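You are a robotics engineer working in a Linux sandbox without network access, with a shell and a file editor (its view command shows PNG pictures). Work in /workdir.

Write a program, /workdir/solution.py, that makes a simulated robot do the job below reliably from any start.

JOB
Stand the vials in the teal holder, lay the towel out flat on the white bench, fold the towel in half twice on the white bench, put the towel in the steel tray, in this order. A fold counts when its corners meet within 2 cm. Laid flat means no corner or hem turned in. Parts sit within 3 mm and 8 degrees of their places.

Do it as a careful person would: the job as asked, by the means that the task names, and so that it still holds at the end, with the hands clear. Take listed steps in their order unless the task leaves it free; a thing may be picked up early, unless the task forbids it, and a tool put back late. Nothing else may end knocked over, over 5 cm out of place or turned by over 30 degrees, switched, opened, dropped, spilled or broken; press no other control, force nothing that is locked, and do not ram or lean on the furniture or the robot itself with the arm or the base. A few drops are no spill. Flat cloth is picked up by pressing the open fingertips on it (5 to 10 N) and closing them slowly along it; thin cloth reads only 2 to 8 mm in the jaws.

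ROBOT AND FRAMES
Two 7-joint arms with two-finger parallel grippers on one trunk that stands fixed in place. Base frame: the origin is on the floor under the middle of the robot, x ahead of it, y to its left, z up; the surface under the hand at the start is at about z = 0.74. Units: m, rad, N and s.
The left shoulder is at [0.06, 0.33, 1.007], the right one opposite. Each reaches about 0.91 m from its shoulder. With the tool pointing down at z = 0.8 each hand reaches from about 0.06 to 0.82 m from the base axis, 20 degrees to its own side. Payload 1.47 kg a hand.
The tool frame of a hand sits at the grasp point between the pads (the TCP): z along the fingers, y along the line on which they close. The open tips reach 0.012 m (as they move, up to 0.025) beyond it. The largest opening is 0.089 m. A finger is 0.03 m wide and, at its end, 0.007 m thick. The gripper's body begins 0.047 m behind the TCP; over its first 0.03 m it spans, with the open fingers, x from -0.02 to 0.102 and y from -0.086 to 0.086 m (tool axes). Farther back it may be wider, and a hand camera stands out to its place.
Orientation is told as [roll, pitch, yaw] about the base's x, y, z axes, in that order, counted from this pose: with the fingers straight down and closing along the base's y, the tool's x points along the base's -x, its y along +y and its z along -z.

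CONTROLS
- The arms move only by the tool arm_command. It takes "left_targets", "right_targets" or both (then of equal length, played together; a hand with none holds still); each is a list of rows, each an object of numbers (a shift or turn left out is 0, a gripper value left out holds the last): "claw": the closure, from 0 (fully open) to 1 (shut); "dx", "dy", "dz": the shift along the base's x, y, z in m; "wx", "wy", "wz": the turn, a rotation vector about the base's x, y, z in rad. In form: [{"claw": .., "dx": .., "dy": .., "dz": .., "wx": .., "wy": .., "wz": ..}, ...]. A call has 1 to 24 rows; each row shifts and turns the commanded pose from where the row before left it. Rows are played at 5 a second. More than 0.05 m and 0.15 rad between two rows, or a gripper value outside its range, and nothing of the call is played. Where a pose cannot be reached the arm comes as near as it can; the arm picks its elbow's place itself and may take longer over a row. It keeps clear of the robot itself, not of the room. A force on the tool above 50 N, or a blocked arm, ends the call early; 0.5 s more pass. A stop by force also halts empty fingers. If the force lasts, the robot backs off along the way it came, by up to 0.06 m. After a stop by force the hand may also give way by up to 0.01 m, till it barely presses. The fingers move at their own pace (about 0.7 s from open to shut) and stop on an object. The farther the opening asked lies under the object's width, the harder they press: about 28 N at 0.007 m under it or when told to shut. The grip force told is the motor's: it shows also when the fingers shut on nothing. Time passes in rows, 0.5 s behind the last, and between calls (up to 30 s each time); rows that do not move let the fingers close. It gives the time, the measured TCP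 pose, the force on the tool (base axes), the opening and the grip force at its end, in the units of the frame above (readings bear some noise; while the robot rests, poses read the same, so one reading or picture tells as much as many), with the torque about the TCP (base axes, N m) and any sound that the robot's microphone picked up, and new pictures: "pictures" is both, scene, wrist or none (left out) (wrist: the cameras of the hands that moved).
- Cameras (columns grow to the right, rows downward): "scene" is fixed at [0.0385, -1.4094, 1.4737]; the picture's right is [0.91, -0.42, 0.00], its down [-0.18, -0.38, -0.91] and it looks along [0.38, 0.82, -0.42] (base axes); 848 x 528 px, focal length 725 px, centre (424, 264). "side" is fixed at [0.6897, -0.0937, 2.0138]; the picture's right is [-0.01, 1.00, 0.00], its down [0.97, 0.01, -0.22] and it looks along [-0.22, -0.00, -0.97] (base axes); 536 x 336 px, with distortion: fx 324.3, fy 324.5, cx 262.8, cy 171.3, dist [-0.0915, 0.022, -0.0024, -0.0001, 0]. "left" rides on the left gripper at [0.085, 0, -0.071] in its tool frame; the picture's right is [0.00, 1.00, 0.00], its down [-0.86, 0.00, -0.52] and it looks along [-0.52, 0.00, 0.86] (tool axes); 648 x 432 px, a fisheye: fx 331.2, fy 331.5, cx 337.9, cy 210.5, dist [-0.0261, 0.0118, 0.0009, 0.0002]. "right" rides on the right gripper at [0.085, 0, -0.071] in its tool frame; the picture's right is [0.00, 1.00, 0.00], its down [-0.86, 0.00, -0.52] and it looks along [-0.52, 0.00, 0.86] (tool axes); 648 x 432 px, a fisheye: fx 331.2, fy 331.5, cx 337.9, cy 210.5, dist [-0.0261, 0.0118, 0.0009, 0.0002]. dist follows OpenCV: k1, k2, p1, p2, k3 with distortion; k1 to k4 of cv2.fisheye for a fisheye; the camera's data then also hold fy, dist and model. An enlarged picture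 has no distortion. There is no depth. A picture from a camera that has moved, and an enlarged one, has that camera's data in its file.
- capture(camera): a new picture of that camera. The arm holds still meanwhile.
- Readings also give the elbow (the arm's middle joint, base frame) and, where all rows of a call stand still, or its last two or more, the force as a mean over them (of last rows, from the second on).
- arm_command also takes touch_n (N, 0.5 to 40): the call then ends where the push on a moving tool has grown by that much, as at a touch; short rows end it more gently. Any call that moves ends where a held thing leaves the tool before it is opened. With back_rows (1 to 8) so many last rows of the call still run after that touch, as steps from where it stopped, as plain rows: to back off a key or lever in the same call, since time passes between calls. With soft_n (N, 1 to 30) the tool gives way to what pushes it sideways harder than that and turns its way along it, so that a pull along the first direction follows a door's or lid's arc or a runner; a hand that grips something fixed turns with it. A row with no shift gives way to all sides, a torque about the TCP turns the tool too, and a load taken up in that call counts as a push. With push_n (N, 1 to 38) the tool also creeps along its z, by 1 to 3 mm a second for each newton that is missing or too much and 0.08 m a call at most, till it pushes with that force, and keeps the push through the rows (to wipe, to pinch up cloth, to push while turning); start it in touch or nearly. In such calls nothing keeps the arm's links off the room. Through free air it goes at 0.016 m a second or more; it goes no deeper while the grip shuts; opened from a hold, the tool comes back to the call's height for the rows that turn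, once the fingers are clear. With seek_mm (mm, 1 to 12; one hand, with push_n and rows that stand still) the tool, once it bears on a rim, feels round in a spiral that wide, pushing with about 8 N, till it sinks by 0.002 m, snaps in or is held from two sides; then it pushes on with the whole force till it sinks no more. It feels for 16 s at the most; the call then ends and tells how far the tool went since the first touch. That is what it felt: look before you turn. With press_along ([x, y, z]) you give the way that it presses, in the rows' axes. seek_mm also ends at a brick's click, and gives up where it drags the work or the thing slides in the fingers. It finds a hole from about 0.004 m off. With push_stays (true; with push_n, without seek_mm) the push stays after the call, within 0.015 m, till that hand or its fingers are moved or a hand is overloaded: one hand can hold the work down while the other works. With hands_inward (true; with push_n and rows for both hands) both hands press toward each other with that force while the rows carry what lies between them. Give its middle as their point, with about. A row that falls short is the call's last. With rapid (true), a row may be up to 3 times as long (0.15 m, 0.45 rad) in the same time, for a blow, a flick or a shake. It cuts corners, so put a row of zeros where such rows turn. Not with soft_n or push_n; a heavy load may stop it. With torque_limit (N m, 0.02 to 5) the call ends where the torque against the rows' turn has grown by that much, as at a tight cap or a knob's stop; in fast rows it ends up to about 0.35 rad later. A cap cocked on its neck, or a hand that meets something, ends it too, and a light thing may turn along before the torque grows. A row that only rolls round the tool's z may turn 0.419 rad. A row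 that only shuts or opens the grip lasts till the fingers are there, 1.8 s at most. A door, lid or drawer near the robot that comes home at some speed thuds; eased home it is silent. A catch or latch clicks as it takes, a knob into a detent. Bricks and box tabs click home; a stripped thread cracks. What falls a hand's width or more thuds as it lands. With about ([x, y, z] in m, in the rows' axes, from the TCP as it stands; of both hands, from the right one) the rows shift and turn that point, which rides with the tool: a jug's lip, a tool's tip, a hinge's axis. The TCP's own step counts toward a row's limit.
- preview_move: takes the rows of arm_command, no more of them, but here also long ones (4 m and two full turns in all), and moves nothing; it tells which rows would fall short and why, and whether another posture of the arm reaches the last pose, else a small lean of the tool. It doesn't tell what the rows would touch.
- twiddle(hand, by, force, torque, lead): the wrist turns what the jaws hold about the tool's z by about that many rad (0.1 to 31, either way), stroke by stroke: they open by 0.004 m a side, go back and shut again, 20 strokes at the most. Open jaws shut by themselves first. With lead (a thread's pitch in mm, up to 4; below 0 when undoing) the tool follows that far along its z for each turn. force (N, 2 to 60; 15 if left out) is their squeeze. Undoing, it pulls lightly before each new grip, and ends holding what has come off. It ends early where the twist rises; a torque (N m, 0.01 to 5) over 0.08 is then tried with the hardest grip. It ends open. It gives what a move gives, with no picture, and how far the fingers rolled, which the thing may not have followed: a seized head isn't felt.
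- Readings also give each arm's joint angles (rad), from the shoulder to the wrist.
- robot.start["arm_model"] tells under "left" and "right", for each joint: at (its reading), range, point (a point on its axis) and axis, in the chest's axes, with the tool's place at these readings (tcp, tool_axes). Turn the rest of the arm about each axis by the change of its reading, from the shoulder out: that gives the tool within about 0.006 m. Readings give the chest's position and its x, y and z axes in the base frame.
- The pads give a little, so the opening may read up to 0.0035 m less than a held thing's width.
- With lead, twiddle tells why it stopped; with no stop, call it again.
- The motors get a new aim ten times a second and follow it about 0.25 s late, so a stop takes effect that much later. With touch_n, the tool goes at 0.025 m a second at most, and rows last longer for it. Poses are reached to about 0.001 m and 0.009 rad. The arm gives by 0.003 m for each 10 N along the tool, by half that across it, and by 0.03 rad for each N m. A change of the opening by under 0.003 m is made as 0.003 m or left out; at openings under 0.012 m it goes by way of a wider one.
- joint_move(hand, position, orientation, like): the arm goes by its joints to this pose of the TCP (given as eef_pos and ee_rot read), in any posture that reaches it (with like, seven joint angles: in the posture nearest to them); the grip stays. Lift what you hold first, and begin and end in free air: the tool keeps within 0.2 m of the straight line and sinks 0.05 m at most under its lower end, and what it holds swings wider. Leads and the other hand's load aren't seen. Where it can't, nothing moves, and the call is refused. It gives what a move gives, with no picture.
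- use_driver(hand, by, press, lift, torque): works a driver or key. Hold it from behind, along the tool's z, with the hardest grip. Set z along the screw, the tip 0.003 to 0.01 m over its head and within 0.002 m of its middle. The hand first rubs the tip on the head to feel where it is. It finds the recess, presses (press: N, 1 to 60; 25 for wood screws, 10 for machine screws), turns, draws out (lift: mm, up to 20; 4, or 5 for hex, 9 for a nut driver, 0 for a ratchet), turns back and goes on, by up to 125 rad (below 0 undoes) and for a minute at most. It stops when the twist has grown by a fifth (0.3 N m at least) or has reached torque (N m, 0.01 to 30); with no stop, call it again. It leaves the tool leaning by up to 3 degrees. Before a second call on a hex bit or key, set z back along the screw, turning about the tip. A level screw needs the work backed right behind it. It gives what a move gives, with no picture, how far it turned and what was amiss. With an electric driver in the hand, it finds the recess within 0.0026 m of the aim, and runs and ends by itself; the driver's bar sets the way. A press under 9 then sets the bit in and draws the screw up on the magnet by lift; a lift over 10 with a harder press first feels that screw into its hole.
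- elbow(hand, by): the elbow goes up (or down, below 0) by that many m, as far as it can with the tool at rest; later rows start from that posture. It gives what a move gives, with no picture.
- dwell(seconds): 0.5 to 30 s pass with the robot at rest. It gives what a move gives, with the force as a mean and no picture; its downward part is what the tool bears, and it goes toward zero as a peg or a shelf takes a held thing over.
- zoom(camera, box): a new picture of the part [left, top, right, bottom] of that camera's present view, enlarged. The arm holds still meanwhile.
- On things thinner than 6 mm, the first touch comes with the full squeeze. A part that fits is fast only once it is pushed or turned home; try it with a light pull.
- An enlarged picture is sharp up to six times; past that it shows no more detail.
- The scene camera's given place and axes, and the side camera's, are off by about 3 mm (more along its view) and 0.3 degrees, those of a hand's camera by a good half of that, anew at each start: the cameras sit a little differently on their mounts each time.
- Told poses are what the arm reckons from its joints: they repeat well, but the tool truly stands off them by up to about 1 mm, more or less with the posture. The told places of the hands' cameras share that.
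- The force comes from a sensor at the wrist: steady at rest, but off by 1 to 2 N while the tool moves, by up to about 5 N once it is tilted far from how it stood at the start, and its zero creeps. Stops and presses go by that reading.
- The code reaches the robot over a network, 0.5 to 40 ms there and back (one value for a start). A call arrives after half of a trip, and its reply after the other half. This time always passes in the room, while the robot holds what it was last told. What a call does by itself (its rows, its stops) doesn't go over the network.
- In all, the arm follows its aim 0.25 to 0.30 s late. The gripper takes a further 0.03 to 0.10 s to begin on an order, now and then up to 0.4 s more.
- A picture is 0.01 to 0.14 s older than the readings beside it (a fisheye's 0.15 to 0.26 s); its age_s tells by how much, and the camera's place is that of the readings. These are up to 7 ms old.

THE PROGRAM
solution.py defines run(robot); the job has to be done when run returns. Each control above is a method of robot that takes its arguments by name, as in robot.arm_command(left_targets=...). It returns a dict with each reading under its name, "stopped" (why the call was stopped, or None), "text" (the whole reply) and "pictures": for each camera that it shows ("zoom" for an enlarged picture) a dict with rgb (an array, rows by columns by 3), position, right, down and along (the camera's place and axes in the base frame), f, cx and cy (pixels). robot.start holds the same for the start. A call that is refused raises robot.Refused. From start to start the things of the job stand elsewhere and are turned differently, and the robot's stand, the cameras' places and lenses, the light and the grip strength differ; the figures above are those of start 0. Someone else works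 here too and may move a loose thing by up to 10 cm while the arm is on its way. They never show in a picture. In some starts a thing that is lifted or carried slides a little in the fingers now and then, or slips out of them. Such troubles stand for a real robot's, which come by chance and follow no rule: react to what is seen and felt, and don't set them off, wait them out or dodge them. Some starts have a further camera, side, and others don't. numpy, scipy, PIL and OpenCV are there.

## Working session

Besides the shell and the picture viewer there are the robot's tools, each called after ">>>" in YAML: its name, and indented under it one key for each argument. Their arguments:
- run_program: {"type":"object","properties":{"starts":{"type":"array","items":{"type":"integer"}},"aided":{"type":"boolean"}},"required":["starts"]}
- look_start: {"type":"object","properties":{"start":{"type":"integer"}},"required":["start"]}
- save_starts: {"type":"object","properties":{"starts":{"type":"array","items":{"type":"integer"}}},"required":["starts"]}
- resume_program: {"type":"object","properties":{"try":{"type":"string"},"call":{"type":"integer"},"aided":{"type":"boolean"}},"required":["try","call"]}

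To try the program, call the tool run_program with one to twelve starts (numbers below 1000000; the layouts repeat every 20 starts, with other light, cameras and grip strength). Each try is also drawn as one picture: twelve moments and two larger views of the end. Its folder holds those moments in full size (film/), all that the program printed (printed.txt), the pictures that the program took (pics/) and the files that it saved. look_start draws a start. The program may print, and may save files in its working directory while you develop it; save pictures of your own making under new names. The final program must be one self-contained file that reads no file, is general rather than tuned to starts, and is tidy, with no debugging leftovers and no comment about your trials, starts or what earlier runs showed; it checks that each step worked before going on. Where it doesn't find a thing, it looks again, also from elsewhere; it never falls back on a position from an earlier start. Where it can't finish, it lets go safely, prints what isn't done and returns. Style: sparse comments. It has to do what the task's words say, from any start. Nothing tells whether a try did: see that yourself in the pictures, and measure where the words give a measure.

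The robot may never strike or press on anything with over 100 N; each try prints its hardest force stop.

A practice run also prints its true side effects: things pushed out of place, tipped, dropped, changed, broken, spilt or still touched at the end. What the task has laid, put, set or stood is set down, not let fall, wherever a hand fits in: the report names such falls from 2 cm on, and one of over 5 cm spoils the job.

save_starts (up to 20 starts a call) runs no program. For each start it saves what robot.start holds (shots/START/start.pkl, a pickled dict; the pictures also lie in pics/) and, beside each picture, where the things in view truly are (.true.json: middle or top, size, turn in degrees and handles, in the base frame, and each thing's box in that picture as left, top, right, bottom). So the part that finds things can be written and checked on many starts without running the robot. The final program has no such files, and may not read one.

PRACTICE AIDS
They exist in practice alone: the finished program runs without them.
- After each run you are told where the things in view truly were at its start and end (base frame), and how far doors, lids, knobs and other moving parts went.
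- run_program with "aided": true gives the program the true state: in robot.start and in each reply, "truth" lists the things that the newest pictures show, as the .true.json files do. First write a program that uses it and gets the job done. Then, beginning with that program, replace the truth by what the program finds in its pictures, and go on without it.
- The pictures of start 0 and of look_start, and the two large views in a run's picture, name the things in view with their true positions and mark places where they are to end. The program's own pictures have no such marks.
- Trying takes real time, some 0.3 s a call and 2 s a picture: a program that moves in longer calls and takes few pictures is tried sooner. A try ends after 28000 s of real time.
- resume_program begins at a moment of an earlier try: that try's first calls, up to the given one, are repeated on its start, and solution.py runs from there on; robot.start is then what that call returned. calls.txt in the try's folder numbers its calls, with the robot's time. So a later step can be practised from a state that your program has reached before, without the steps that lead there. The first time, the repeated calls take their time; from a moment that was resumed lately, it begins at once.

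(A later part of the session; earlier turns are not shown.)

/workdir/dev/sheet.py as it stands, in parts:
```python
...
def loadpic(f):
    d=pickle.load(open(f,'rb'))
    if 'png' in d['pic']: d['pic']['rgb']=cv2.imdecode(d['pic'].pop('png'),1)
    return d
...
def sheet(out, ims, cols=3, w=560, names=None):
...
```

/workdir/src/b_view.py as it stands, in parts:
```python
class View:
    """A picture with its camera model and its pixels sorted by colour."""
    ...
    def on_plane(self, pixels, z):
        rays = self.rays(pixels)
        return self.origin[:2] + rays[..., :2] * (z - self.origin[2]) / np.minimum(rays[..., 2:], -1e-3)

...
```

```bash
cd /workdir && cat src/a_core.py
```

```text
"""Stands the vials in the holder, then spreads the towel, folds it twice and lays it in the tray."""
import itertools
from collections import namedtuple

import cv2
import numpy as np
from scipy.spatial.transform import Rotation

HANDS = ("left", "right")
SIDE = {"left": 1.0, "right": -1.0}
OTHER = {"left": "right", "right": "left"}
FINGERS_DOWN = np.diag([-1.0, 1.0, -1.0])
UP = np.array([0.0, 0.0, 1.0])
UPRIGHT = np.zeros(2)
FULL_OPEN = 0.089
CAMERA_IN_TOOL = np.array([0.085, 0.0, -0.071])
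GIVE = 0.0003
STRETCH_LIMIT = 0.632

BENCH_Z = 0.74
CLOTH_Z = BENCH_Z + 0.002
TRAVEL_Z = BENCH_Z + 0.12
LOOK_Z = BENCH_Z + 0.40
VIAL_LENGTH = 0.06
CAP_RADIUS = 0.007
CAP_TOP_Z = BENCH_Z + 0.064
HOLDER_TOP_Z = BENCH_Z + 0.028
HOLE_PITCH = 0.045
HOLDER_TO_TRAY = 0.143
TRAY_HALF = 0.125
TRAY_FLOOR_Z = BENCH_Z + 0.004
TRAY_RIM_Z = BENCH_Z + 0.04
TOWEL = 0.358

# lean: the way the fingers point from straight down, as a level vector whose length is the angle
Pose = namedtuple("Pose", "p yaw lean width", defaults=(UPRIGHT, None))


class Failed(Exception):
    pass


def norm(v):
    return float(np.linalg.norm(v))


def unit(v):
    return np.asarray(v, float) / max(norm(v), 1e-9)


def heading(v):
    return float(np.arctan2(v[1], v[0]))


def along(angle):
    return np.array([np.cos(angle), np.sin(angle)])


def across(v):
    return np.array([-v[1], v[0]])


def wrap(angle, period=2 * np.pi):
    return (angle + period / 2) % period - period / 2


def at(xy, z):
    return np.array([xy[0], xy[1], z], float)


def leaning(lean):
    return Rotation.from_rotvec([lean[1], -lean[0], 0.0]).as_matrix()


def tool_axes(yaw, lean):
    return leaning(lean) @ Rotation.from_rotvec(yaw * UP).as_matrix() @ FINGERS_DOWN


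def tip_reach(width):
    """How far the fingertips stand beyond the TCP; the fingers swing on 55 mm links."""
    return np.sqrt(0.055 ** 2 - (width / 2 - 0.009) ** 2) - 0.03


def tips_at(point, yaw, lean=UPRIGHT, width=0.0):
    return Pose(point - tip_reach(width) * tool_axes(yaw, lean)[:, 2], yaw, lean, width)


def camera_at(point, yaw, lean=UPRIGHT, width=None):
    return Pose(point - tool_axes(yaw, lean) @ CAMERA_IN_TOOL, yaw, lean, width)


def shoulder(hand):
    return np.array([0.06, 0.33 * SIDE[hand], 1.007])


def azimuth(hand, p):
    return heading(p[:2] - shoulder(hand)[:2])


def wrist_turn(hand, p, yaw):
    """The last joint's angle from its stop; it is free from about 0.1 to 6.2 rad."""
    return SIDE[hand] * (yaw - azimuth(hand, p))


def yaw_for(hand, p, camera_side):
    """The yaw within the wrist's range that puts the hand's camera on that side."""
    return azimuth(hand, p) + SIDE[hand] * (wrist_turn(hand, p, heading(-camera_side)) % (2 * np.pi))


def stretch(hand, pose):
    """The distance from shoulder to wrist that a pose needs."""
    down = tool_axes(pose.yaw, pose.lean)[:, 2]
    flange = pose.p - 0.247 * down - shoulder(hand)
    axial = flange @ down
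    return float(np.hypot(axial, norm(flange - axial * down) - 0.076))


def lean_to_reach(hand, tips, limit=STRETCH_LIMIT):
    """The least outward lean with which the fingertips get to a point."""
    for angle in np.arange(0.0, 1.15, 0.02):
        lean = angle * along(azimuth(hand, tips))
        if stretch(hand, tips_at(tips, 0.0, lean)) < limit:
            break
    return lean


class Arms:
    """Moves both hands through absolute poses and keeps the latest readings."""

    def __init__(self, robot):
        self.robot = robot
        self.state = robot.start
        self.aim = {hand: self.measured(hand) for hand in HANDS}

    def position(self, hand):
        return np.array(self.state[hand + "_eef_pos"], float)

    def axes(self, hand):
        return Rotation.from_euler("xyz", self.state[hand + "_ee_rot"]).as_matrix() @ FINGERS_DOWN

    def tips(self, hand):
        return self.position(hand) + tip_reach(self.width(hand)) * self.axes(hand)[:, 2]

    def force(self, hand):
        return np.array(self.state[hand + "_force"], float)

    def width(self, hand):
        return self.state[hand + "_grip_width"]

    def joints(self, hand):
        return self.state[hand + "_joint angles"]

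    def measured(self, hand):
        p, axes = self.position(hand), self.axes(hand)
        lean = unit(axes[:2, 2]) * np.arccos(np.clip(-axes[2, 2], -1, 1))
        yaw = heading(-leaning(lean).T @ axes[:, 0])
        wrist = azimuth(hand, p) + SIDE[hand] * (self.joints(hand)[6] + np.pi)
        return Pose(p - GIVE * self.force(hand)[2] * UP, wrist + wrap(yaw - wrist), lean)

    def rows(self, paths, step, turn=0.145):
        """Cuts paths of equally many poses into rows that the hands play together."""
        rows = {hand: [] for hand in paths}
        last = {hand: self.aim[hand] for hand in paths}
        for goals in zip(*paths.values()):
            legs = [(last[hand], goal) for hand, goal in zip(paths, goals)]
            need = max(max(norm(b.p - a.p) / step, (abs(b.yaw - a.yaw) + norm(b.lean - a.lean)) / turn) for a, b in legs)
            count = max(1, int(np.ceil(need - 1e-6)))
            for hand, (a, b) in zip(paths, legs):
                axes = [tool_axes(a.yaw + t * (b.yaw - a.yaw), a.lean + t * (b.lean - a.lean))
                        for t in np.linspace(0, 1, count + 1)]
                for old, new in zip(axes, axes[1:]):
                    values = np.r_[(b.p - a.p) / count, Rotation.from_matrix(new @ old.T).as_rotvec()]
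                    rows[hand].append(dict(zip(("dx", "dy", "dz", "wx", "wy", "wz"), map(float, values))))
                if b.width is not None:
                    rows[hand][-count]["claw"] = float(np.clip(1 - b.width / FULL_OPEN, 0, 1))
                last[hand] = b
        return rows

    def go(self, paths, step=0.045, **options):
        """Plays a pose or a list of poses for each hand; tells whether they were played to the end."""
        paths = {hand: [path] if isinstance(path, Pose) else path for hand, path in paths.items()}
        rows = self.rows(paths, step)
        for i in range(0, len(next(iter(rows.values()))), 24):
            targets = {hand + "_targets": r[i:i + 24] for hand, r in rows.items()}
            self.state = self.robot.arm_command(**targets, **options)
            cut = bool(self.state["stopped"]) or "out of reach" in self.state["text"]
            if cut:
                break
        for hand, path in paths.items():
            lost = cut or "push_n" in options or norm(path[-1].p - self.position(hand)) > 0.012
            self.aim[hand] = self.measured(hand) if lost else path[-1]._replace(width=None)
        return not cut

    def shifted(self, hand, by=(0, 0, 0), width=None):
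        return self.aim[hand]._replace(p=self.aim[hand].p + by, width=width)

    def wait(self, seconds=0.5):
        self.state = self.robot.dwell(seconds=seconds)

    def untwist(self, hand, tolerance=0.9):
        """Brings the shoulder joints, which drift against each other, back to a plain posture."""
        if abs(self.joints(hand)[2]) < tolerance:
            return
        aim = self.aim[hand]
        joints = self.joints(hand)
        like = [-SIDE[hand] * azimuth(hand, aim.p), 0.0, 0.0, joints[3], 0.0, joints[5],
                wrist_turn(hand, aim.p, aim.yaw) - np.pi]
        angles = Rotation.from_matrix(tool_axes(aim.yaw, aim.lean) @ FINGERS_DOWN).as_euler("xyz")
        try:
            self.state = self.robot.joint_move(hand=hand, position=aim.p.tolist(), orientation=angles.tolist(),
                                               like=[float(q) for q in like])
        except self.robot.Refused:
            return
        self.aim[hand] = self.measured(hand)

    def look(self, camera):
        return View(self.robot.capture(camera=camera)["pictures"][camera])

    def zoom(self, camera, box):
        return View(self.robot.zoom(camera=camera, box=[int(v) for v in box])["pictures"]["zoom"])
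```

```bash
cd /workdir && cat src/b_view.py dev/dbg.py dev/exp.py dev/sheet.py dev/show.sh
```

```text
class View:
    """A picture with its camera model and its pixels sorted by colour."""

    def __init__(self, picture):
        self.origin = np.array(picture["position"], float)
        self.axes = np.array([picture[k] for k in ("right", "down", "along")], float)
        self.focal = np.array([picture["f"], picture.get("fy", picture["f"])], float)
        self.centre = np.array([picture["cx"], picture["cy"]], float)
        self.model = picture.get("model")
        self.dist = np.array(picture.get("dist", np.zeros(5)), float)

        rgb = cv2.GaussianBlur(np.asarray(picture["rgb"], np.float32), (0, 0), 0.7)
        pixels = rgb[::4, ::4].reshape(-1, 3)
        grey = pixels[(pixels.min(1) > 0.72 * pixels.max(1)) & (pixels.min(1) > 60)]
        white = np.median(grey[grey.sum(1) >= np.median(grey.sum(1))], 0) if len(grey) > 50 else 190.0
        rgb /= white
        r, g, b = np.log(rgb + 0.06).transpose(2, 0, 1)
        hue = np.degrees(np.arctan2(b - g, g - r))
        chroma = np.hypot(b - g, g - r)
        self.level = rgb.mean(2)
        self.green = (chroma > 0.15) & (hue > -42) & (hue < -3) & (rgb[..., 1] > 0.05)
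        self.teal = (chroma > 0.2) & (hue > 1) & (hue < 30)
        self.purple = (chroma > 0.27) & (hue > 95) & (hue < 135)
        self.black = (chroma < 0.15) & (self.level < 0.27)
        self.pale = (chroma < 0.15) & (self.level > 0.55)

    def project(self, points):
        c = (np.asarray(points, float) - self.origin) @ self.axes.T
        xy = c[..., :2] / np.maximum(c[..., 2:], 1e-4)
        r2 = (xy ** 2).sum(-1, keepdims=True)
        k = self.dist
        if self.model == "fisheye":
            r = np.sqrt(r2) + 1e-9
            t = np.arctan(r)
            xy = xy * t * np.polyval([k[3], k[2], k[1], k[0], 1.0], t * t) / r
        elif self.model:
            r2 = np.minimum(r2, 2.0)
            shear = 2 * (xy @ [k[3], k[2]])[..., None]
            xy = xy * (np.polyval([k[4], k[1], k[0], 1.0], r2) + shear) + r2 * [k[3], k[2]]
        return xy * self.focal + self.centre

    def rays(self, pixels):
        xy = ((np.asarray(pixels, float) - self.centre) / self.focal).reshape(-1, 1, 2)
        if self.model == "fisheye":
            xy = cv2.fisheye.undistortPoints(xy, np.eye(3), self.dist)
        elif self.model:
            xy = cv2.undistortPoints(xy, np.eye(3), self.dist)
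        rays = np.c_[xy[:, 0], np.ones(len(xy))] @ self.axes
        rays /= np.linalg.norm(rays, axis=1, keepdims=True)
        return rays.reshape(np.shape(pixels)[:-1] + (3,))

    def on_plane(self, pixels, z):
        rays = self.rays(pixels)
        return self.origin[:2] + rays[..., :2] * (z - self.origin[2]) / np.minimum(rays[..., 2:], -1e-3)

    def sample(self, image, xy, z, outside=0.0):
        """An image's values at a grid of level points."""
        points = np.concatenate([xy, np.full(xy.shape[:-1] + (1,), z)], -1)
        pixels = np.clip(self.project(points), -9, 9999).astype(np.float32)
        return cv2.remap(image.astype(np.float32), pixels, None, cv2.INTER_LINEAR, borderValue=outside)

    def outlines(self, mask, z):
        """The outlines of a mask's patches, cast on a level plane, the largest first."""
        contours = cv2.findContours(mask.astype(np.uint8), cv2.RETR_EXTERNAL, cv2.CHAIN_APPROX_NONE)[0]
        cast = [self.on_plane(c[:, 0], z) for c in contours if len(c) > 5]
        return sorted((o for o in cast if in_work_area(o.mean(0))), key=area, reverse=True)


def in_work_area(xy):
    return 0.12 < xy[0] < 0.95 and abs(xy[1]) < 0.75


def area(outline):
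    return cv2.contourArea(np.float32(outline))


def grid(centre, axis, half, cell):
    """Level points round a centre; the first index runs along the axis, the second across it."""
    u, v = (np.arange(-round(h / cell), round(h / cell) + 1) * cell for h in half)
    return centre + u[:, None, None] * axis + v[None, :, None] * across(axis)


import time as _time, json as _json
class Spy:
    def __init__(s, robot):
        s._r = robot; s.start = robot.start; s.Refused = robot.Refused; s.n = 0; s.truth = robot.start.get('truth'); s.t0 = _time.time()
        if 'left_eef_pos' not in s.start:
            s.start = dict(s.start, **{k: v for k, v in robot.dwell(seconds=0.5).items() if k != 'pictures'}); s.n = 1
        s.log = open('log.txt', 'w', buffering=1); s.pic = 0
    def towel(s):
        for t in s.truth or []:
            if t['name'] == 'towel': return t
    def corners(s): return np.array(s.towel()['own_corners'])
    def __getattr__(s, name):
        f = getattr(s._r, name)
        def g(**kw):
            t = _time.time(); r = f(**kw); s.n += 1
            if r.get('truth'): s.truth = r['truth']
            line = '%d %s %.0fs' % (s.n, name, _time.time() - t)
            if 'clock' in r:
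                line += ' t=%.1f' % r['clock']
                for h in HANDS:
                    if h + '_targets' in kw or name != 'arm_command':
                        line += ' %s n%d %s r%s F%s w%.4f j7 %.2f' % (h[0].upper(), len(kw.get(h + '_targets', [])), r[h + '_eef_pos'], [round(v, 2) for v in r[h + '_ee_rot']], r[h + '_force'], r[h + '_grip_width'], r[h + '_joint angles'][6])
                line += ' ' + str({k: v for k, v in kw.items() if 'targets' not in k} or '')
                extra = [l for l in r['text'].split('\n') if not l.startswith(('left_', 'right_', 'chest', 'clock', 'left joints', 'right joints'))]
                if extra: line += ' !! ' + ' | '.join(extra)[:300]
            else:
                line += ' ' + str({k: v for k, v in kw.items() if 'targets' not in k})
                if name == 'preview_move': line += r['text'][:400]
            for c, p in (r.get('pictures') or {}).items():
                import pickle
                q = dict(p); q['png'] = cv2.imencode('.png', q.pop('rgb'))[1]
                pickle.dump(dict(pic=q, truth=r.get('truth')), open('p%03d_%s.pkl' % (s.n, c), 'wb'))
                tw = [t for t in r.get('truth') or [] if t['name'] == 'towel']
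                if tw: line += ' %s open %s top %s' % (tw[0]['own_corners'], tw[0]['lies_open'], tw[0]['top_z'])
            s.log.write(line.replace(', ', ',') + '\n')
            return r
        return g

Z2 = np.zeros(2)
def pinch(a, goals, width=0.04, press=7.0, n=2, hover=0.83):
    a.go({h: [Pose(at(g[0], hover), g[1], width=width), Pose(at(g[0], 0.785), g[1]), Pose(at(g[0], 0.772), g[1]), Pose(at(g[0], 0.767), g[1]), Pose(at(g[0], 0.764), g[1])] for h, g in goals.items()})
    paths = {}
    for h in goals:
        dz = np.clip((a.force(h)[2] - press) * GIVE, -0.002, 0.01)
        paths[h] = [a.shifted(h, [0, 0, dz])] + [a.shifted(h, [0, 0, dz], w) for w in np.linspace(width, 0, n + 1)[1:]]
    a.go(paths)
def release(a, hands, width=0.04, away=(0, 0)):
    a.go({h: [a.shifted(h, width=width), a.shifted(h, [away[0], away[1], 0.0]), a.shifted(h, [away[0], away[1], 0.08])] for h in hands})
def overview(a, x=0.36, y=0.0):
    a.go({'left': Pose(at([x, y + 0.13], 1.1), 0.1, width=0.089), 'right': Pose(at([x, y - 0.13], 1.1), -0.1, width=0.089)})
_sc = []
def spy(a, p, r=0.06):
    if not _sc: _sc.append(a.look('scene'))
    v = _sc[0]; u = v.project(p); k = r * v.focal[0] / norm(p - v.origin)
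    a.zoom('scene', [u[0] - 1.6 * k, u[1] - k, u[0] + 1.6 * k, u[1] + k])
def preview(a, paths):
    rows = {h: [] for h in paths}; last = dict(a.aim)
    for goals in zip(*paths.values()):
        n = int(np.ceil(max(abs(b.yaw - last[h].yaw) for h, b in zip(paths, goals)) / 2.0 + 1e-6))
        for h, b in zip(paths, goals):
            A = last[h]
            ax = [tool_axes(A.yaw + t * (b.yaw - A.yaw), A.lean + t * (b.lean - A.lean)) for t in np.linspace(0, 1, n + 1)]
            for o, w in zip(ax, ax[1:]):
                rows[h].append(dict(zip(("dx", "dy", "dz", "wx", "wy", "wz"), map(float, np.r_[(b.p - A.p) / n, Rotation.from_matrix(w @ o.T).as_rotvec()]))))
            last[h] = b
    return a.robot.preview_move(**{h + '_targets': r for h, r in rows.items()})
def tips(xyz, yaw, lean=Z2, width=None):
    return Pose(xyz - TIP * tool_axes(yaw, lean)[:, 2], yaw, lean, width)
def fold(a, src, dst, yaws, bite, lean=0.0, inset=0.013, w=0.04, zend=0.746):
    d = unit(sum(dst[h] - src[h] for h in HANDS))
    inw = {h: unit(src[OTHER[h]] - src[h]) for h in HANDS}
    p0 = {h: src[h] + inw[h] * inset + d * (bite[h] - w / 2) for h in HANDS}
    p1 = {h: dst[h] + inw[h] * (inset + 0.001) - d * bite[h] for h in HANDS}
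    pinch(a, {h: (p0[h], yaws[h]) for h in HANDS}, n=1, width=w)
    def arc(h):
        out = []
        for t in np.linspace(0, np.pi, 17)[1:]:
            s = (1 - np.cos(t)) / 2
            out.append(tips(at(p0[h] + s * (p1[h] - p0[h]), zend + 0.13 * np.sin(t) ** 1.3), yaws[h], -d * lean * max(0, 2 * t / np.pi - 1)))
        return out
    a.go({h: arc(h) for h in HANDS})
def reach_of(w): return 0.012 + np.sqrt(0.055 ** 2 - (w / 2 - 0.0089) ** 2) - 0.042
def land(a, goals, press):
    """goals: hand -> (xy, yaw, lean, width)"""
    def P(g, z):
        xy, yaw, lean, w = g
        return Pose(at(xy, z + (w / 2 + 0.004) * abs(lean @ across(along(yaw)))) - reach_of(w) * tool_axes(yaw, lean)[:, 2], yaw, lean, w)
    a.go({h: [P(g, z) for z in (0.80, 0.76, 0.748, 0.743, 0.740)] for h, g in goals.items()})
    trim(a, press)
def trim(a, press):
    a.go({h: a.shifted(h, [0, 0, np.clip((a.force(h)[2] - f) * GIVE, -0.004, 0.01)]) for h, f in press.items()})
def tipzoom(a):
    for h in HANDS: a.zoom(h, [338 - 120, 255 - 110, 338 + 120, 255 + 50])
import sys, cv2, pickle, numpy as np
def loadpic(f):
    d=pickle.load(open(f,'rb'))
    if 'png' in d['pic']: d['pic']['rgb']=cv2.imdecode(d['pic'].pop('png'),1)
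    return d
def load(f):
    if f.endswith('.pkl'):
        return loadpic(f)['pic']['rgb'][:,:,::-1].copy()
    return cv2.imread(f)
def sheet(out, ims, cols=3, w=560, names=None):
    cells=[]
    for i,im in enumerate(ims):
        s=w/im.shape[1]; im=cv2.resize(im,None,fx=s,fy=s,interpolation=cv2.INTER_AREA)[:, :w]
        if names: cv2.putText(im,names[i],(4,16),0,0.5,(0,0,255),1)
        cells.append(im)
    rows=[]
    for i in range(0,len(cells),cols):
        cs=cells[i:i+cols]; h=max(c.shape[0] for c in cs)
        row=np.zeros((h,w*cols,3),np.uint8)
        for j,c in enumerate(cs): row[:c.shape[0],j*w:j*w+c.shape[1]]=c
        rows.append(row)
    cv2.imwrite(out,np.vstack(rows))
if __name__=='__main__':
    cols=int(sys.argv[1]); w=int(sys.argv[2]); fs=sys.argv[3:]
    sheet('/workdir/view/s.png',[load(f) for f in fs],cols,w,[f.split('/')[-1][:-4] for f in fs])
cd /workdir; date; d=$(ls -d runs/* | tail -1); cat $d/log.txt | sed 's/ r\[[^]]*\]//g; s/ j7 [-0-9.]*//g; s/arm_command//' | grep -E "${3:-.}"; python3 dev/sheet.py ${1:-3} ${2:-500} $d/p*.pkl
```

View /workdir/start0/pics/000_scene.png

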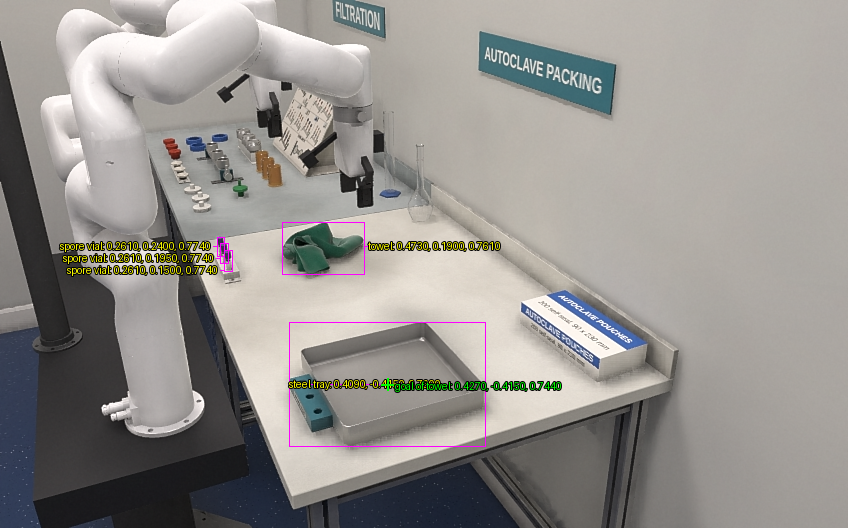

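```bash
cd /workdir && tail -n +330 solution.py | head -60; cat runs/015_start19/log.txt | cut -c1-260; ls runs/015_start19; cat shots/0/*side*.true.json shots/0/pics/*side*.true.json 2>/dev/null | head -c 6000
```

```text
            else:
                line += ' ' + str({k: v for k, v in kw.items() if 'targets' not in k})
                if name == 'preview_move': line += r['text'][:400]
            for c, p in (r.get('pictures') or {}).items():
                import pickle
                q = dict(p); q['png'] = cv2.imencode('.png', q.pop('rgb'))[1]
                pickle.dump(dict(pic=q, truth=r.get('truth')), open('p%03d_%s.pkl' % (s.n, c), 'wb'))
                tw = [t for t in r.get('truth') or [] if t['name'] == 'towel']
                if tw: line += ' %s open %s top %s' % (tw[0]['own_corners'], tw[0]['lies_open'], tw[0]['top_z'])
            s.log.write(line.replace(', ', ',') + '\n')
            return r
        return g
def run(robot):
    r = Spy(robot); a = Arms(r)
    print(a.joints('left'), a.joints('right'))
    a.go({h: Pose(at([0.3, 0.22 * SIDE[h]], 1.12), 0.0, np.array([-0.15, 0])) for h in HANDS})
    print(a.joints('left'), a.joints('right'))
    a.look('left'); a.look('right')
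    for h in HANDS: a.untwist(h, 0.0)
    print(a.joints('left'), a.joints('right'))
    a.go({'left': Pose(at([0.5, 0.52], 1.12), 0.7)})
    H = np.array([0.334, -0.265]); V = np.array([0.311, 0.39])
    for dy in (0.0, 0.035, 0.12):
        a.go({'right': camera_at(at(H + [0, dy], 0.93), -np.pi / 2, width=0.035)})
        v = a.look('right')
        if dy == 0.035:
            u = v.project(at(H, 0.768)); a.zoom('right', np.r_[u - 45, u + 45])
    lean = np.array([0, 0.4])
    a.go({'right': [camera_at(at(V + [0, 0.035], 0.98), -np.pi / 2, lean)]})
    v = a.look('right'); u = v.project(at(V, 0.8)); a.zoom('right', np.r_[u - 45, u + 45])
    print(a.joints('left'), a.joints('right'))
    a.go({'right': [tips_at(at(V, 0.83), -np.pi / 2, lean, 0.035), tips_at(at(V + [0, 0.004], 0.787), -np.pi / 2, lean, 0.035)]})
    a.go({'right': a.shifted('right', width=0.0)})
    a.go({'right': a.shifted('right', [0, 0, 0.05])}, step=0.02)
    a.zoom('right', [338 - 100, 140, 338 + 100, 340])
    v = View(robot.start['pictures']['scene']); u = v.project(at(V, 0.83)); a.zoom('scene', np.r_[u - [64, 40], u + [64, 40]])
    print([t for t in r.truth if 'vial' in t['name']])
1 arm_command 7s t=5.4 L n24 [0.3727,0.3271,1.0803] r[0.01,-0.08,2.93] F[0.7,0.3,0.3] w0.0888 j7 -0.14 R n24 [0.3412,-0.1373,1.0966] r[-0.0,0.08,0.0] F[-0.1,-0.3,0.0] w0.0888 j7 -2.56 
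2 arm_command 6s t=10.2 L n21 [0.2996,0.22,1.1226] r[0.0,0.15,0.0] F[0.2,0.0,0.5] w0.0888 j7 -2.48 R n21 [0.299,-0.221,1.1202] r[0.0,0.15,0.0] F[-0.3,-0.3,0.1] w0.0888 j7 -2.68 
3 capture 2s {'camera': 'left'} [[0.523,0.318,0.741],[0.473,0.217,0.75],[0.596,0.371,0.741],[0.546,0.486,0.741]] open 0.24 top 0.813
4 capture 2s {'camera': 'right'} [[0.523,0.318,0.741],[0.473,0.217,0.75],[0.596,0.371,0.741],[0.546,0.486,0.741]] open 0.24 top 0.813
5 joint_move 1s t=11.3 L n0 [0.2999,0.2202,1.1201] r[0.0,0.15,0.0] F[0.3,0.2,0.7] w0.0888 j7 -2.55 R n0 [0.299,-0.2208,1.1202] r[0.0,0.15,0.0] F[-0.3,-0.2,0.2] w0.0888 j7 -2.68 {'hand': 'left','position': [0.3,0.22,1.12],'orientation': [0.0,0.1499999999999999,
6 joint_move 2s t=12.4 L n0 [0.2997,0.2201,1.1202] r[0.0,0.15,0.0] F[0.0,0.1,0.3] w0.0888 j7 -2.54 R n0 [0.2997,-0.2202,1.1201] r[0.0,0.15,0.0] F[-0.1,-0.7,-0.1] w0.0888 j7 -2.55 {'hand': 'right','position': [0.3,-0.22,1.12],'orientation': [0.0,0.1499999999999
7 arm_command 3s t=14.7 L n9 [0.4997,0.5206,1.12] r[0.0,-0.0,0.7] F[0.4,0.6,0.4] w0.0888 j7 -2.88 
8 arm_command 3s t=17.7 R n12 [0.3342,-0.3503,0.8584] r[-0.01,0.0,-1.57] F[0.2,-0.3,0.0] w0.0349 j7 -1.46 
9 capture 3s {'camera': 'right'} [[0.523,0.318,0.741],[0.473,0.217,0.75],[0.596,0.371,0.741],[0.546,0.486,0.741]] open 0.24 top 0.813
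10 arm_command 1s t=18.5 R n1 [0.3342,-0.3147,0.8583] r[-0.0,-0.0,-1.57] F[0.3,-0.4,-0.1] w0.0349 j7 -1.37 
11 capture 2s {'camera': 'right'} [[0.523,0.318,0.741],[0.473,0.217,0.75],[0.596,0.371,0.741],[0.546,0.486,0.741]] open 0.24 top 0.813
12 zoom 1s {'camera': 'right','box': [291,57,381,147]} [[0.523,0.318,0.741],[0.473,0.217,0.75],[0.596,0.371,0.741],[0.546,0.486,0.741]] open 0.24 top 0.813
13 arm_command 2s t=19.8 R n2 [0.3346,-0.2292,0.8583] r[-0.0,-0.0,-1.57] F[0.1,-0.2,-0.1] w0.0349 j7 -1.16 
14 capture 2s {'camera': 'right'} [[0.523,0.318,0.741],[0.473,0.217,0.75],[0.596,0.371,0.741],[0.546,0.486,0.741]] open 0.24 top 0.813
15 arm_command 4s t=23.4 R n14 [0.3119,0.3749,0.8798] r[-0.01,0.4,-1.57] F[-0.8,-0.6,0.3] w0.0349 j7 -0.41 
16 capture 3s {'camera': 'right'} [[0.523,0.318,0.741],[0.473,0.217,0.75],[0.596,0.371,0.741],[0.546,0.486,0.741]] open 0.24 top 0.813
17 zoom 1s {'camera': 'right','box': [291,183,381,273]} [[0.523,0.318,0.741],[0.473,0.217,0.75],[0.596,0.371,0.741],[0.546,0.486,0.741]] open 0.24 top 0.813
18 arm_command 1s t=24.6 R n2 [0.3122,0.385,0.8085] r[-0.01,0.4,-1.57] F[-0.4,-1.1,-0.1] w0.0349 j7 -0.42 
19 arm_command 2s t=25.8 R n1 [0.3117,0.3851,0.8084] r[-0.01,0.4,-1.57] F[-1.6,-0.6,0.9] w0.0145 j7 -0.42 
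20 arm_command 2s t=27.1 R n3 [0.3125,0.3853,0.8582] r[-0.01,0.4,-1.57] F[-0.8,-0.8,0.5] w0.0145 j7 -0.41 
21 zoom 2s {'camera': 'right','box': [238,140,438,340]} [[0.523,0.318,0.741],[0.473,0.217,0.75],[0.596,0.371,0.741],[0.546,0.486,0.741]] open 0.24 top 0.813
22 zoom 1s {'camera': 'scene','box': [177,154,305,234]} [[0.523,0.318,0.741],[0.473,0.217,0.75],[0.596,0.371,0.741],[0.546,0.486,0.741]] open 0.24 top 0.813
calls.txt
film
film.png
log.txt
p003_left.pkl
p004_right.pkl
p009_right.pkl
p011_right.pkl
p012_zoom.pkl
p014_right.pkl
p016_right.pkl
p017_zoom.pkl
p021_zoom.pkl
p022_zoom.pkl
pics
printed.txt
solution.py
{"time_s": 0.0, "things": [{"name": "spore vial", "centre": [0.261, 0.24, 0.774], "size": [0.014, 0.014, 0.06], "yaw": -90.0, "tilt": 0, "foot_top_z": [0.744, 0.804], "box": [343, 132, 350, 139]}, {"name": "spore vial", "centre": [0.261, 0.195, 0.774], "size": [0.014, 0.014, 0.06], "yaw": -90.0, "tilt": 0, "foot_top_z": [0.744, 0.804], "box": [333, 132, 338, 139]}, {"name": "spore vial", "centre": [0.261, 0.15, 0.774], "size": [0.014, 0.014, 0.06], "yaw": -90.0, "tilt": 0, "foot_top_z": [0.744, 0.804]}, {"name": "towel", "centre": [0.473, 0.19, 0.761], "corners": [[0.605, 0.195, 0.753], [0.496, 0.336, 0.741], [0.395, 0.191, 0.762], [0.423, 0.067, 0.75]], "top_z": 0.813, "own_corners": [[0.473, 0.168, 0.741], [0.423, 0.067, 0.75], [0.546, 0.221, 0.741], [0.496, 0.336, 0.741]], "lies_open": 0.24, "box": [304, 169, 370, 223]}, {"name": "white bench", "top": [0.543, -0.105, 0.74], "size": [0.978, 0.668], "yaw": -90.0}, {"name": "tray", "top": [0.427, -0.415, 0.744], "size": [0.244, 0.244], "yaw": -90.0}, {"name": "steel tray", "centre": [0.409, -0.415, 0.76], "size": [0.25, 0.286, 0.04], "yaw": -90.0, "tilt": 0, "foot_top_z": [0.74, 0.78], "box": [147, 137, 216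, 208]}]}
```

```bash
cd /workdir && python3 dev/sheet.py 4 480 runs/015_start19/p*.pkl; cat runs/015_start19/printed.txt | tail -3 | cut -c1-1200
```

```text
[0.843, -0.618, -0.302, 2.1, -0.089, 1.763, -2.545] [0.84, -0.621, -0.3, 2.103, -0.089, 1.759, -2.552]
[0.579, 0.033, -1.007, 1.581, 0.026, 1.539, -2.873] [1.073, 0.82, 0.183, 1.241, 0.033, 0.719, -0.415]
[{'name': 'spore vial', 'centre': [0.314, 0.39, 0.824], 'size': [0.014, 0.014, 0.06], 'yaw': -90.0, 'tilt': 0, 'foot_top_z': [0.794, 0.855]}, {'name': 'spore vial', 'centre': [0.311, 0.345, 0.774], 'size': [0.014, 0.014, 0.06], 'yaw': -90.0, 'tilt': 0, 'foot_top_z': [0.744, 0.804]}, {'name': 'spore vial', 'centre': [0.311, 0.3, 0.774], 'size': [0.014, 0.014, 0.06], 'yaw': -90.0, 'tilt': 0, 'foot_top_z': [0.744, 0.804]}]
```

View /workdir/view/s.png

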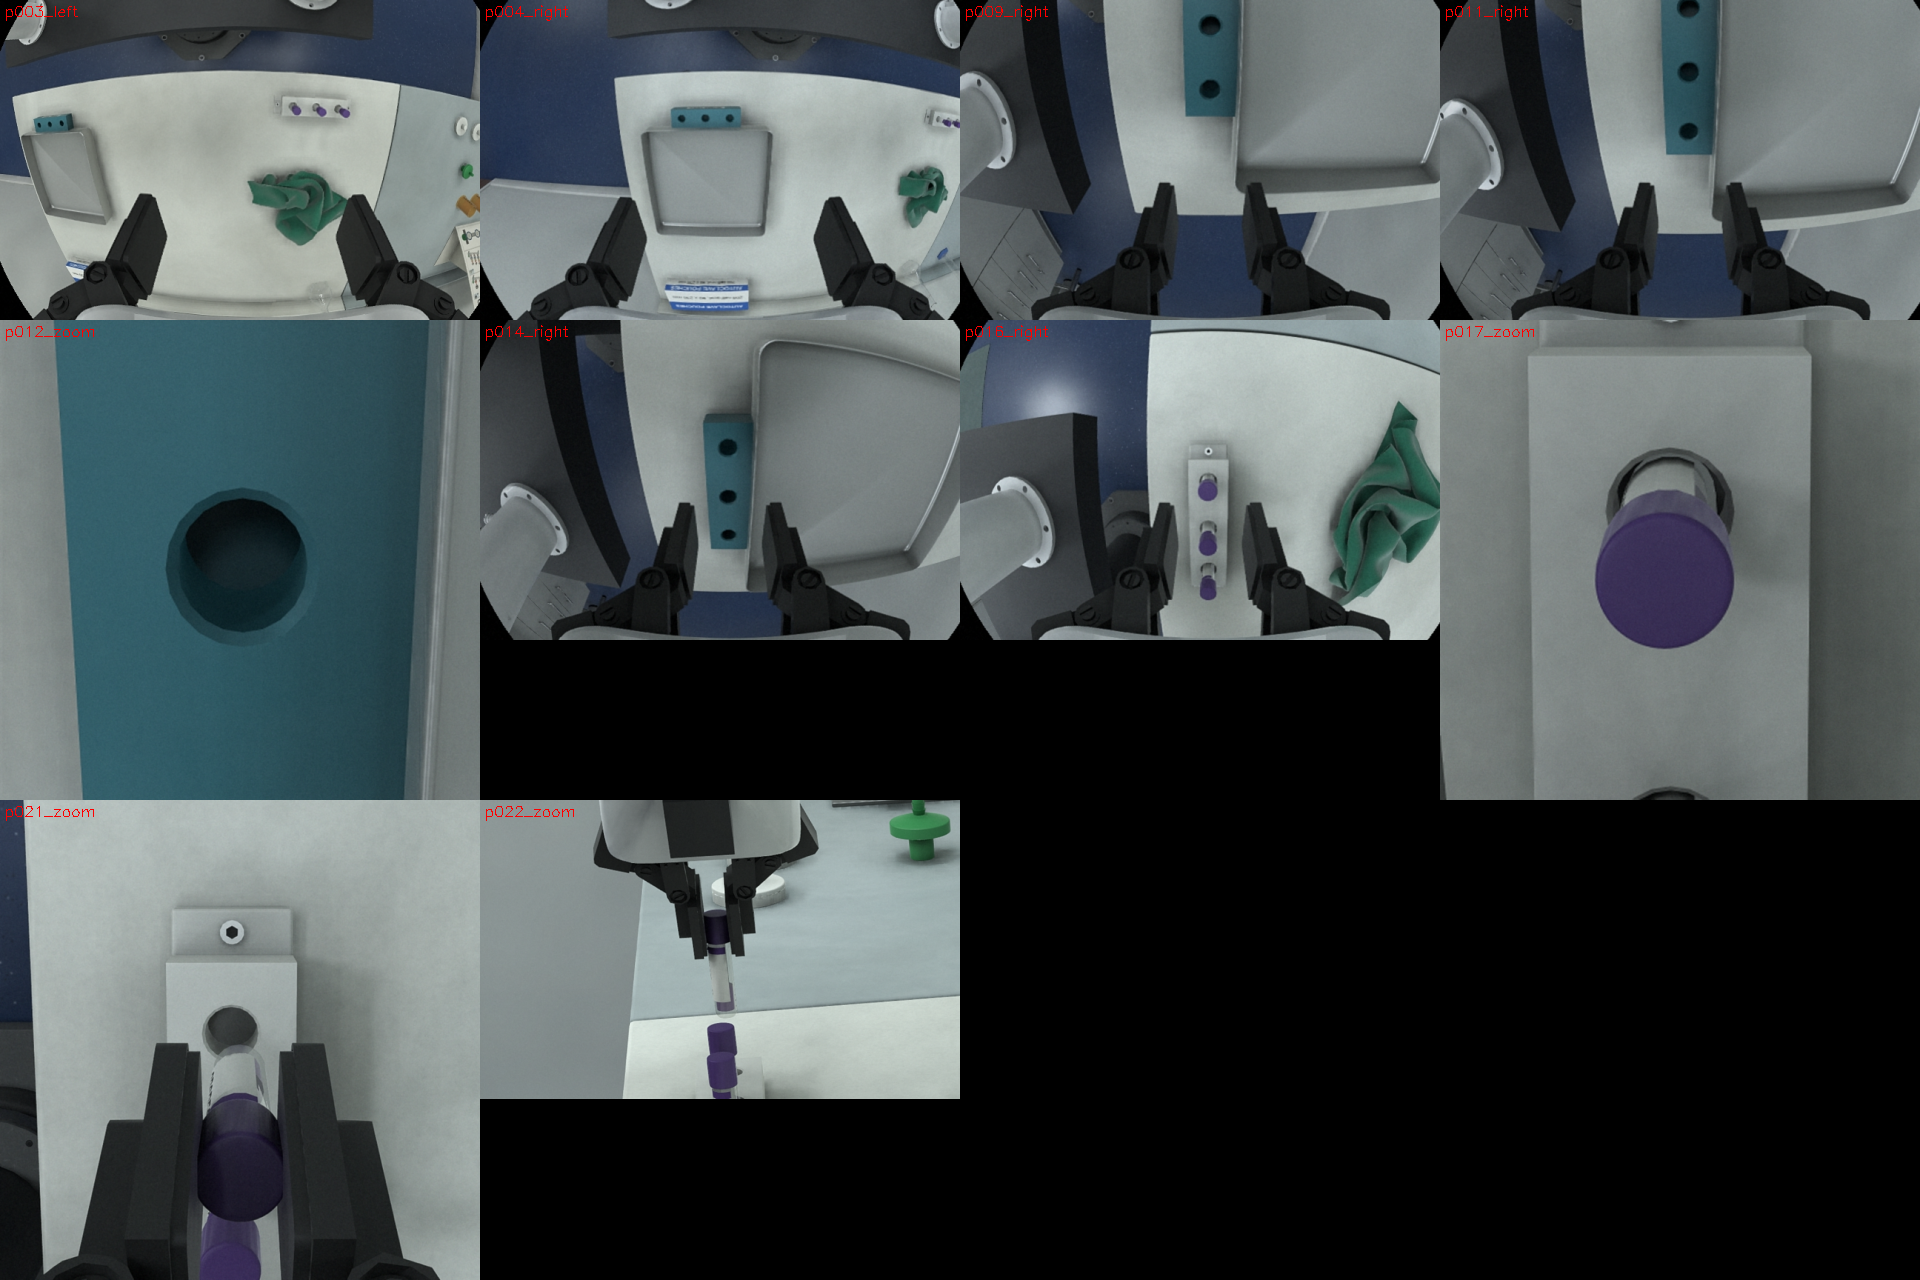

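```bash
cd /workdir && cat > dev/lib.py <<'EOF'
import sys, glob, pickle
sys.path.insert(0, '/workdir/dev')
from sheet import loadpic, sheet
for _f in sorted(glob.glob('/workdir/src/*.py')):
    exec(compile(open(_f).read(), _f, 'exec'))
def lv(f):
    d = loadpic(f); v = View(d['pic']); v.rgb = d['pic']['rgb']; v.truth = d.get('truth'); return v
def maskim(v):
    im = v.rgb[:, :, ::-1].copy() // 2
    for m, c in ((v.pale, (160, 160, 160)), (v.black, (0, 0, 90)), (v.green, (0, 255, 0)), (v.teal, (255, 255, 0)), (v.purple, (255, 0, 255))):
        im[m] = c
    return im
EOF
cat > /tmp/t1.py <<'EOF'
exec(open('/workdir/dev/lib.py').read())
fs = sorted(glob.glob('runs/015_start19/p*.pkl'))
vs = [lv(f) for f in fs]
sheet('view/s.png', [maskim(v) for v in vs], 4, 480)
for v,f in zip(vs,fs):
    if any(k in f for k in ('003','004','009','011','014')):
        m = v.teal
        lev = np.median(v.level[m])
        n, lab, st, cen = cv2.connectedComponentsWithStats(((v.level < 0.65*lev) & (cv2.morphologyEx(m.astype(np.uint8), cv2.MORPH_CLOSE, np.ones((31,31),np.uint8))>0)).astype(np.uint8))
        for i in range(1,n):
            if st[i,4] > 15: print(f[-14:], st[i], [v.on_plane(cen[i], z).round(4) for z in (0.76,0.765,0.77,0.775)])
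EOF
python3 /tmp/t1.py
```

```text
/p003_left.pkl [ 92 154   7  22 106] [array([ 0.3265, -0.1958]), array([ 0.3254, -0.1911]), array([ 0.3242, -0.1864]), array([ 0.3231, -0.1818])]
/p003_left.pkl [ 81 163   5   7  30] [array([ 0.3257, -0.2266]), array([ 0.3246, -0.2215]), array([ 0.3235, -0.2165]), array([ 0.3223, -0.2115])]
/p003_left.pkl [ 65 165   5   6  26] [array([ 0.3253, -0.2727]), array([ 0.3241, -0.2672]), array([ 0.323 , -0.2616]), array([ 0.3219, -0.2561])]
/p003_left.pkl [ 51 166   4   6  21] [array([ 0.3241, -0.318 ]), array([ 0.323 , -0.3119]), array([ 0.3219, -0.3059]), array([ 0.3208, -0.2998])]
p004_right.pkl [299 155  10  10  81] [array([ 0.3348, -0.2666]), array([ 0.3336, -0.2661]), array([ 0.3323, -0.2656]), array([ 0.3311, -0.2651])]
p004_right.pkl [332 155  10  10  81] [array([ 0.3352, -0.2211]), array([ 0.334 , -0.2211]), array([ 0.3327, -0.2211]), array([ 0.3315, -0.2211])]
p004_right.pkl [267 156  10   9  73] [array([ 0.3348, -0.3117]), array([ 0.3336, -0.3106]), array([ 0.3324, -0.3096]), array([ 0.3311, -0.3086])]
p009_right.pkl [323  21  29  26 609] [array([ 0.3338, -0.2657]), array([ 0.3339, -0.2657]), array([ 0.3339, -0.2656]), array([ 0.3339, -0.2656])]
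p009_right.pkl [323 108  28  25 561] [array([ 0.3336, -0.3114]), array([ 0.3337, -0.3101]), array([ 0.3337, -0.3087]), array([ 0.3338, -0.3073])]
p011_right.pkl [321   0  29  23 561] [array([ 0.3329, -0.2182]), array([ 0.333 , -0.2185]), array([ 0.3331, -0.2188]), array([ 0.3331, -0.2191])]
p011_right.pkl [321  84  28  26 583] [array([ 0.333 , -0.2634]), array([ 0.333 , -0.2624]), array([ 0.3331, -0.2614]), array([ 0.3332, -0.2604])]
p011_right.pkl [323 166  25  22 440] [array([ 0.3329, -0.3093]), array([ 0.333 , -0.3069]), array([ 0.3331, -0.3045]), array([ 0.3331, -0.3021])]
p014_right.pkl [361 138   7  28 148] [array([ 0.3492, -0.2071]), array([ 0.3488, -0.2053]), array([ 0.3484, -0.2034]), array([ 0.348 , -0.2015])]
p014_right.pkl [322 160  26  23 460] [array([ 0.3328, -0.2206]), array([ 0.3329, -0.2183]), array([ 0.3329, -0.216 ]), array([ 0.333 , -0.2137])]
p014_right.pkl [323 230  23  18 328] [array([ 0.3326, -0.2664]), array([ 0.3327, -0.2628]), array([ 0.3328, -0.2591]), array([ 0.3329, -0.2555])]
p014_right.pkl [326 283  20  14 218] [array([ 0.3329, -0.312 ]), array([ 0.3329, -0.307 ]), array([ 0.333, -0.302]), array([ 0.3331, -0.2971])]
```

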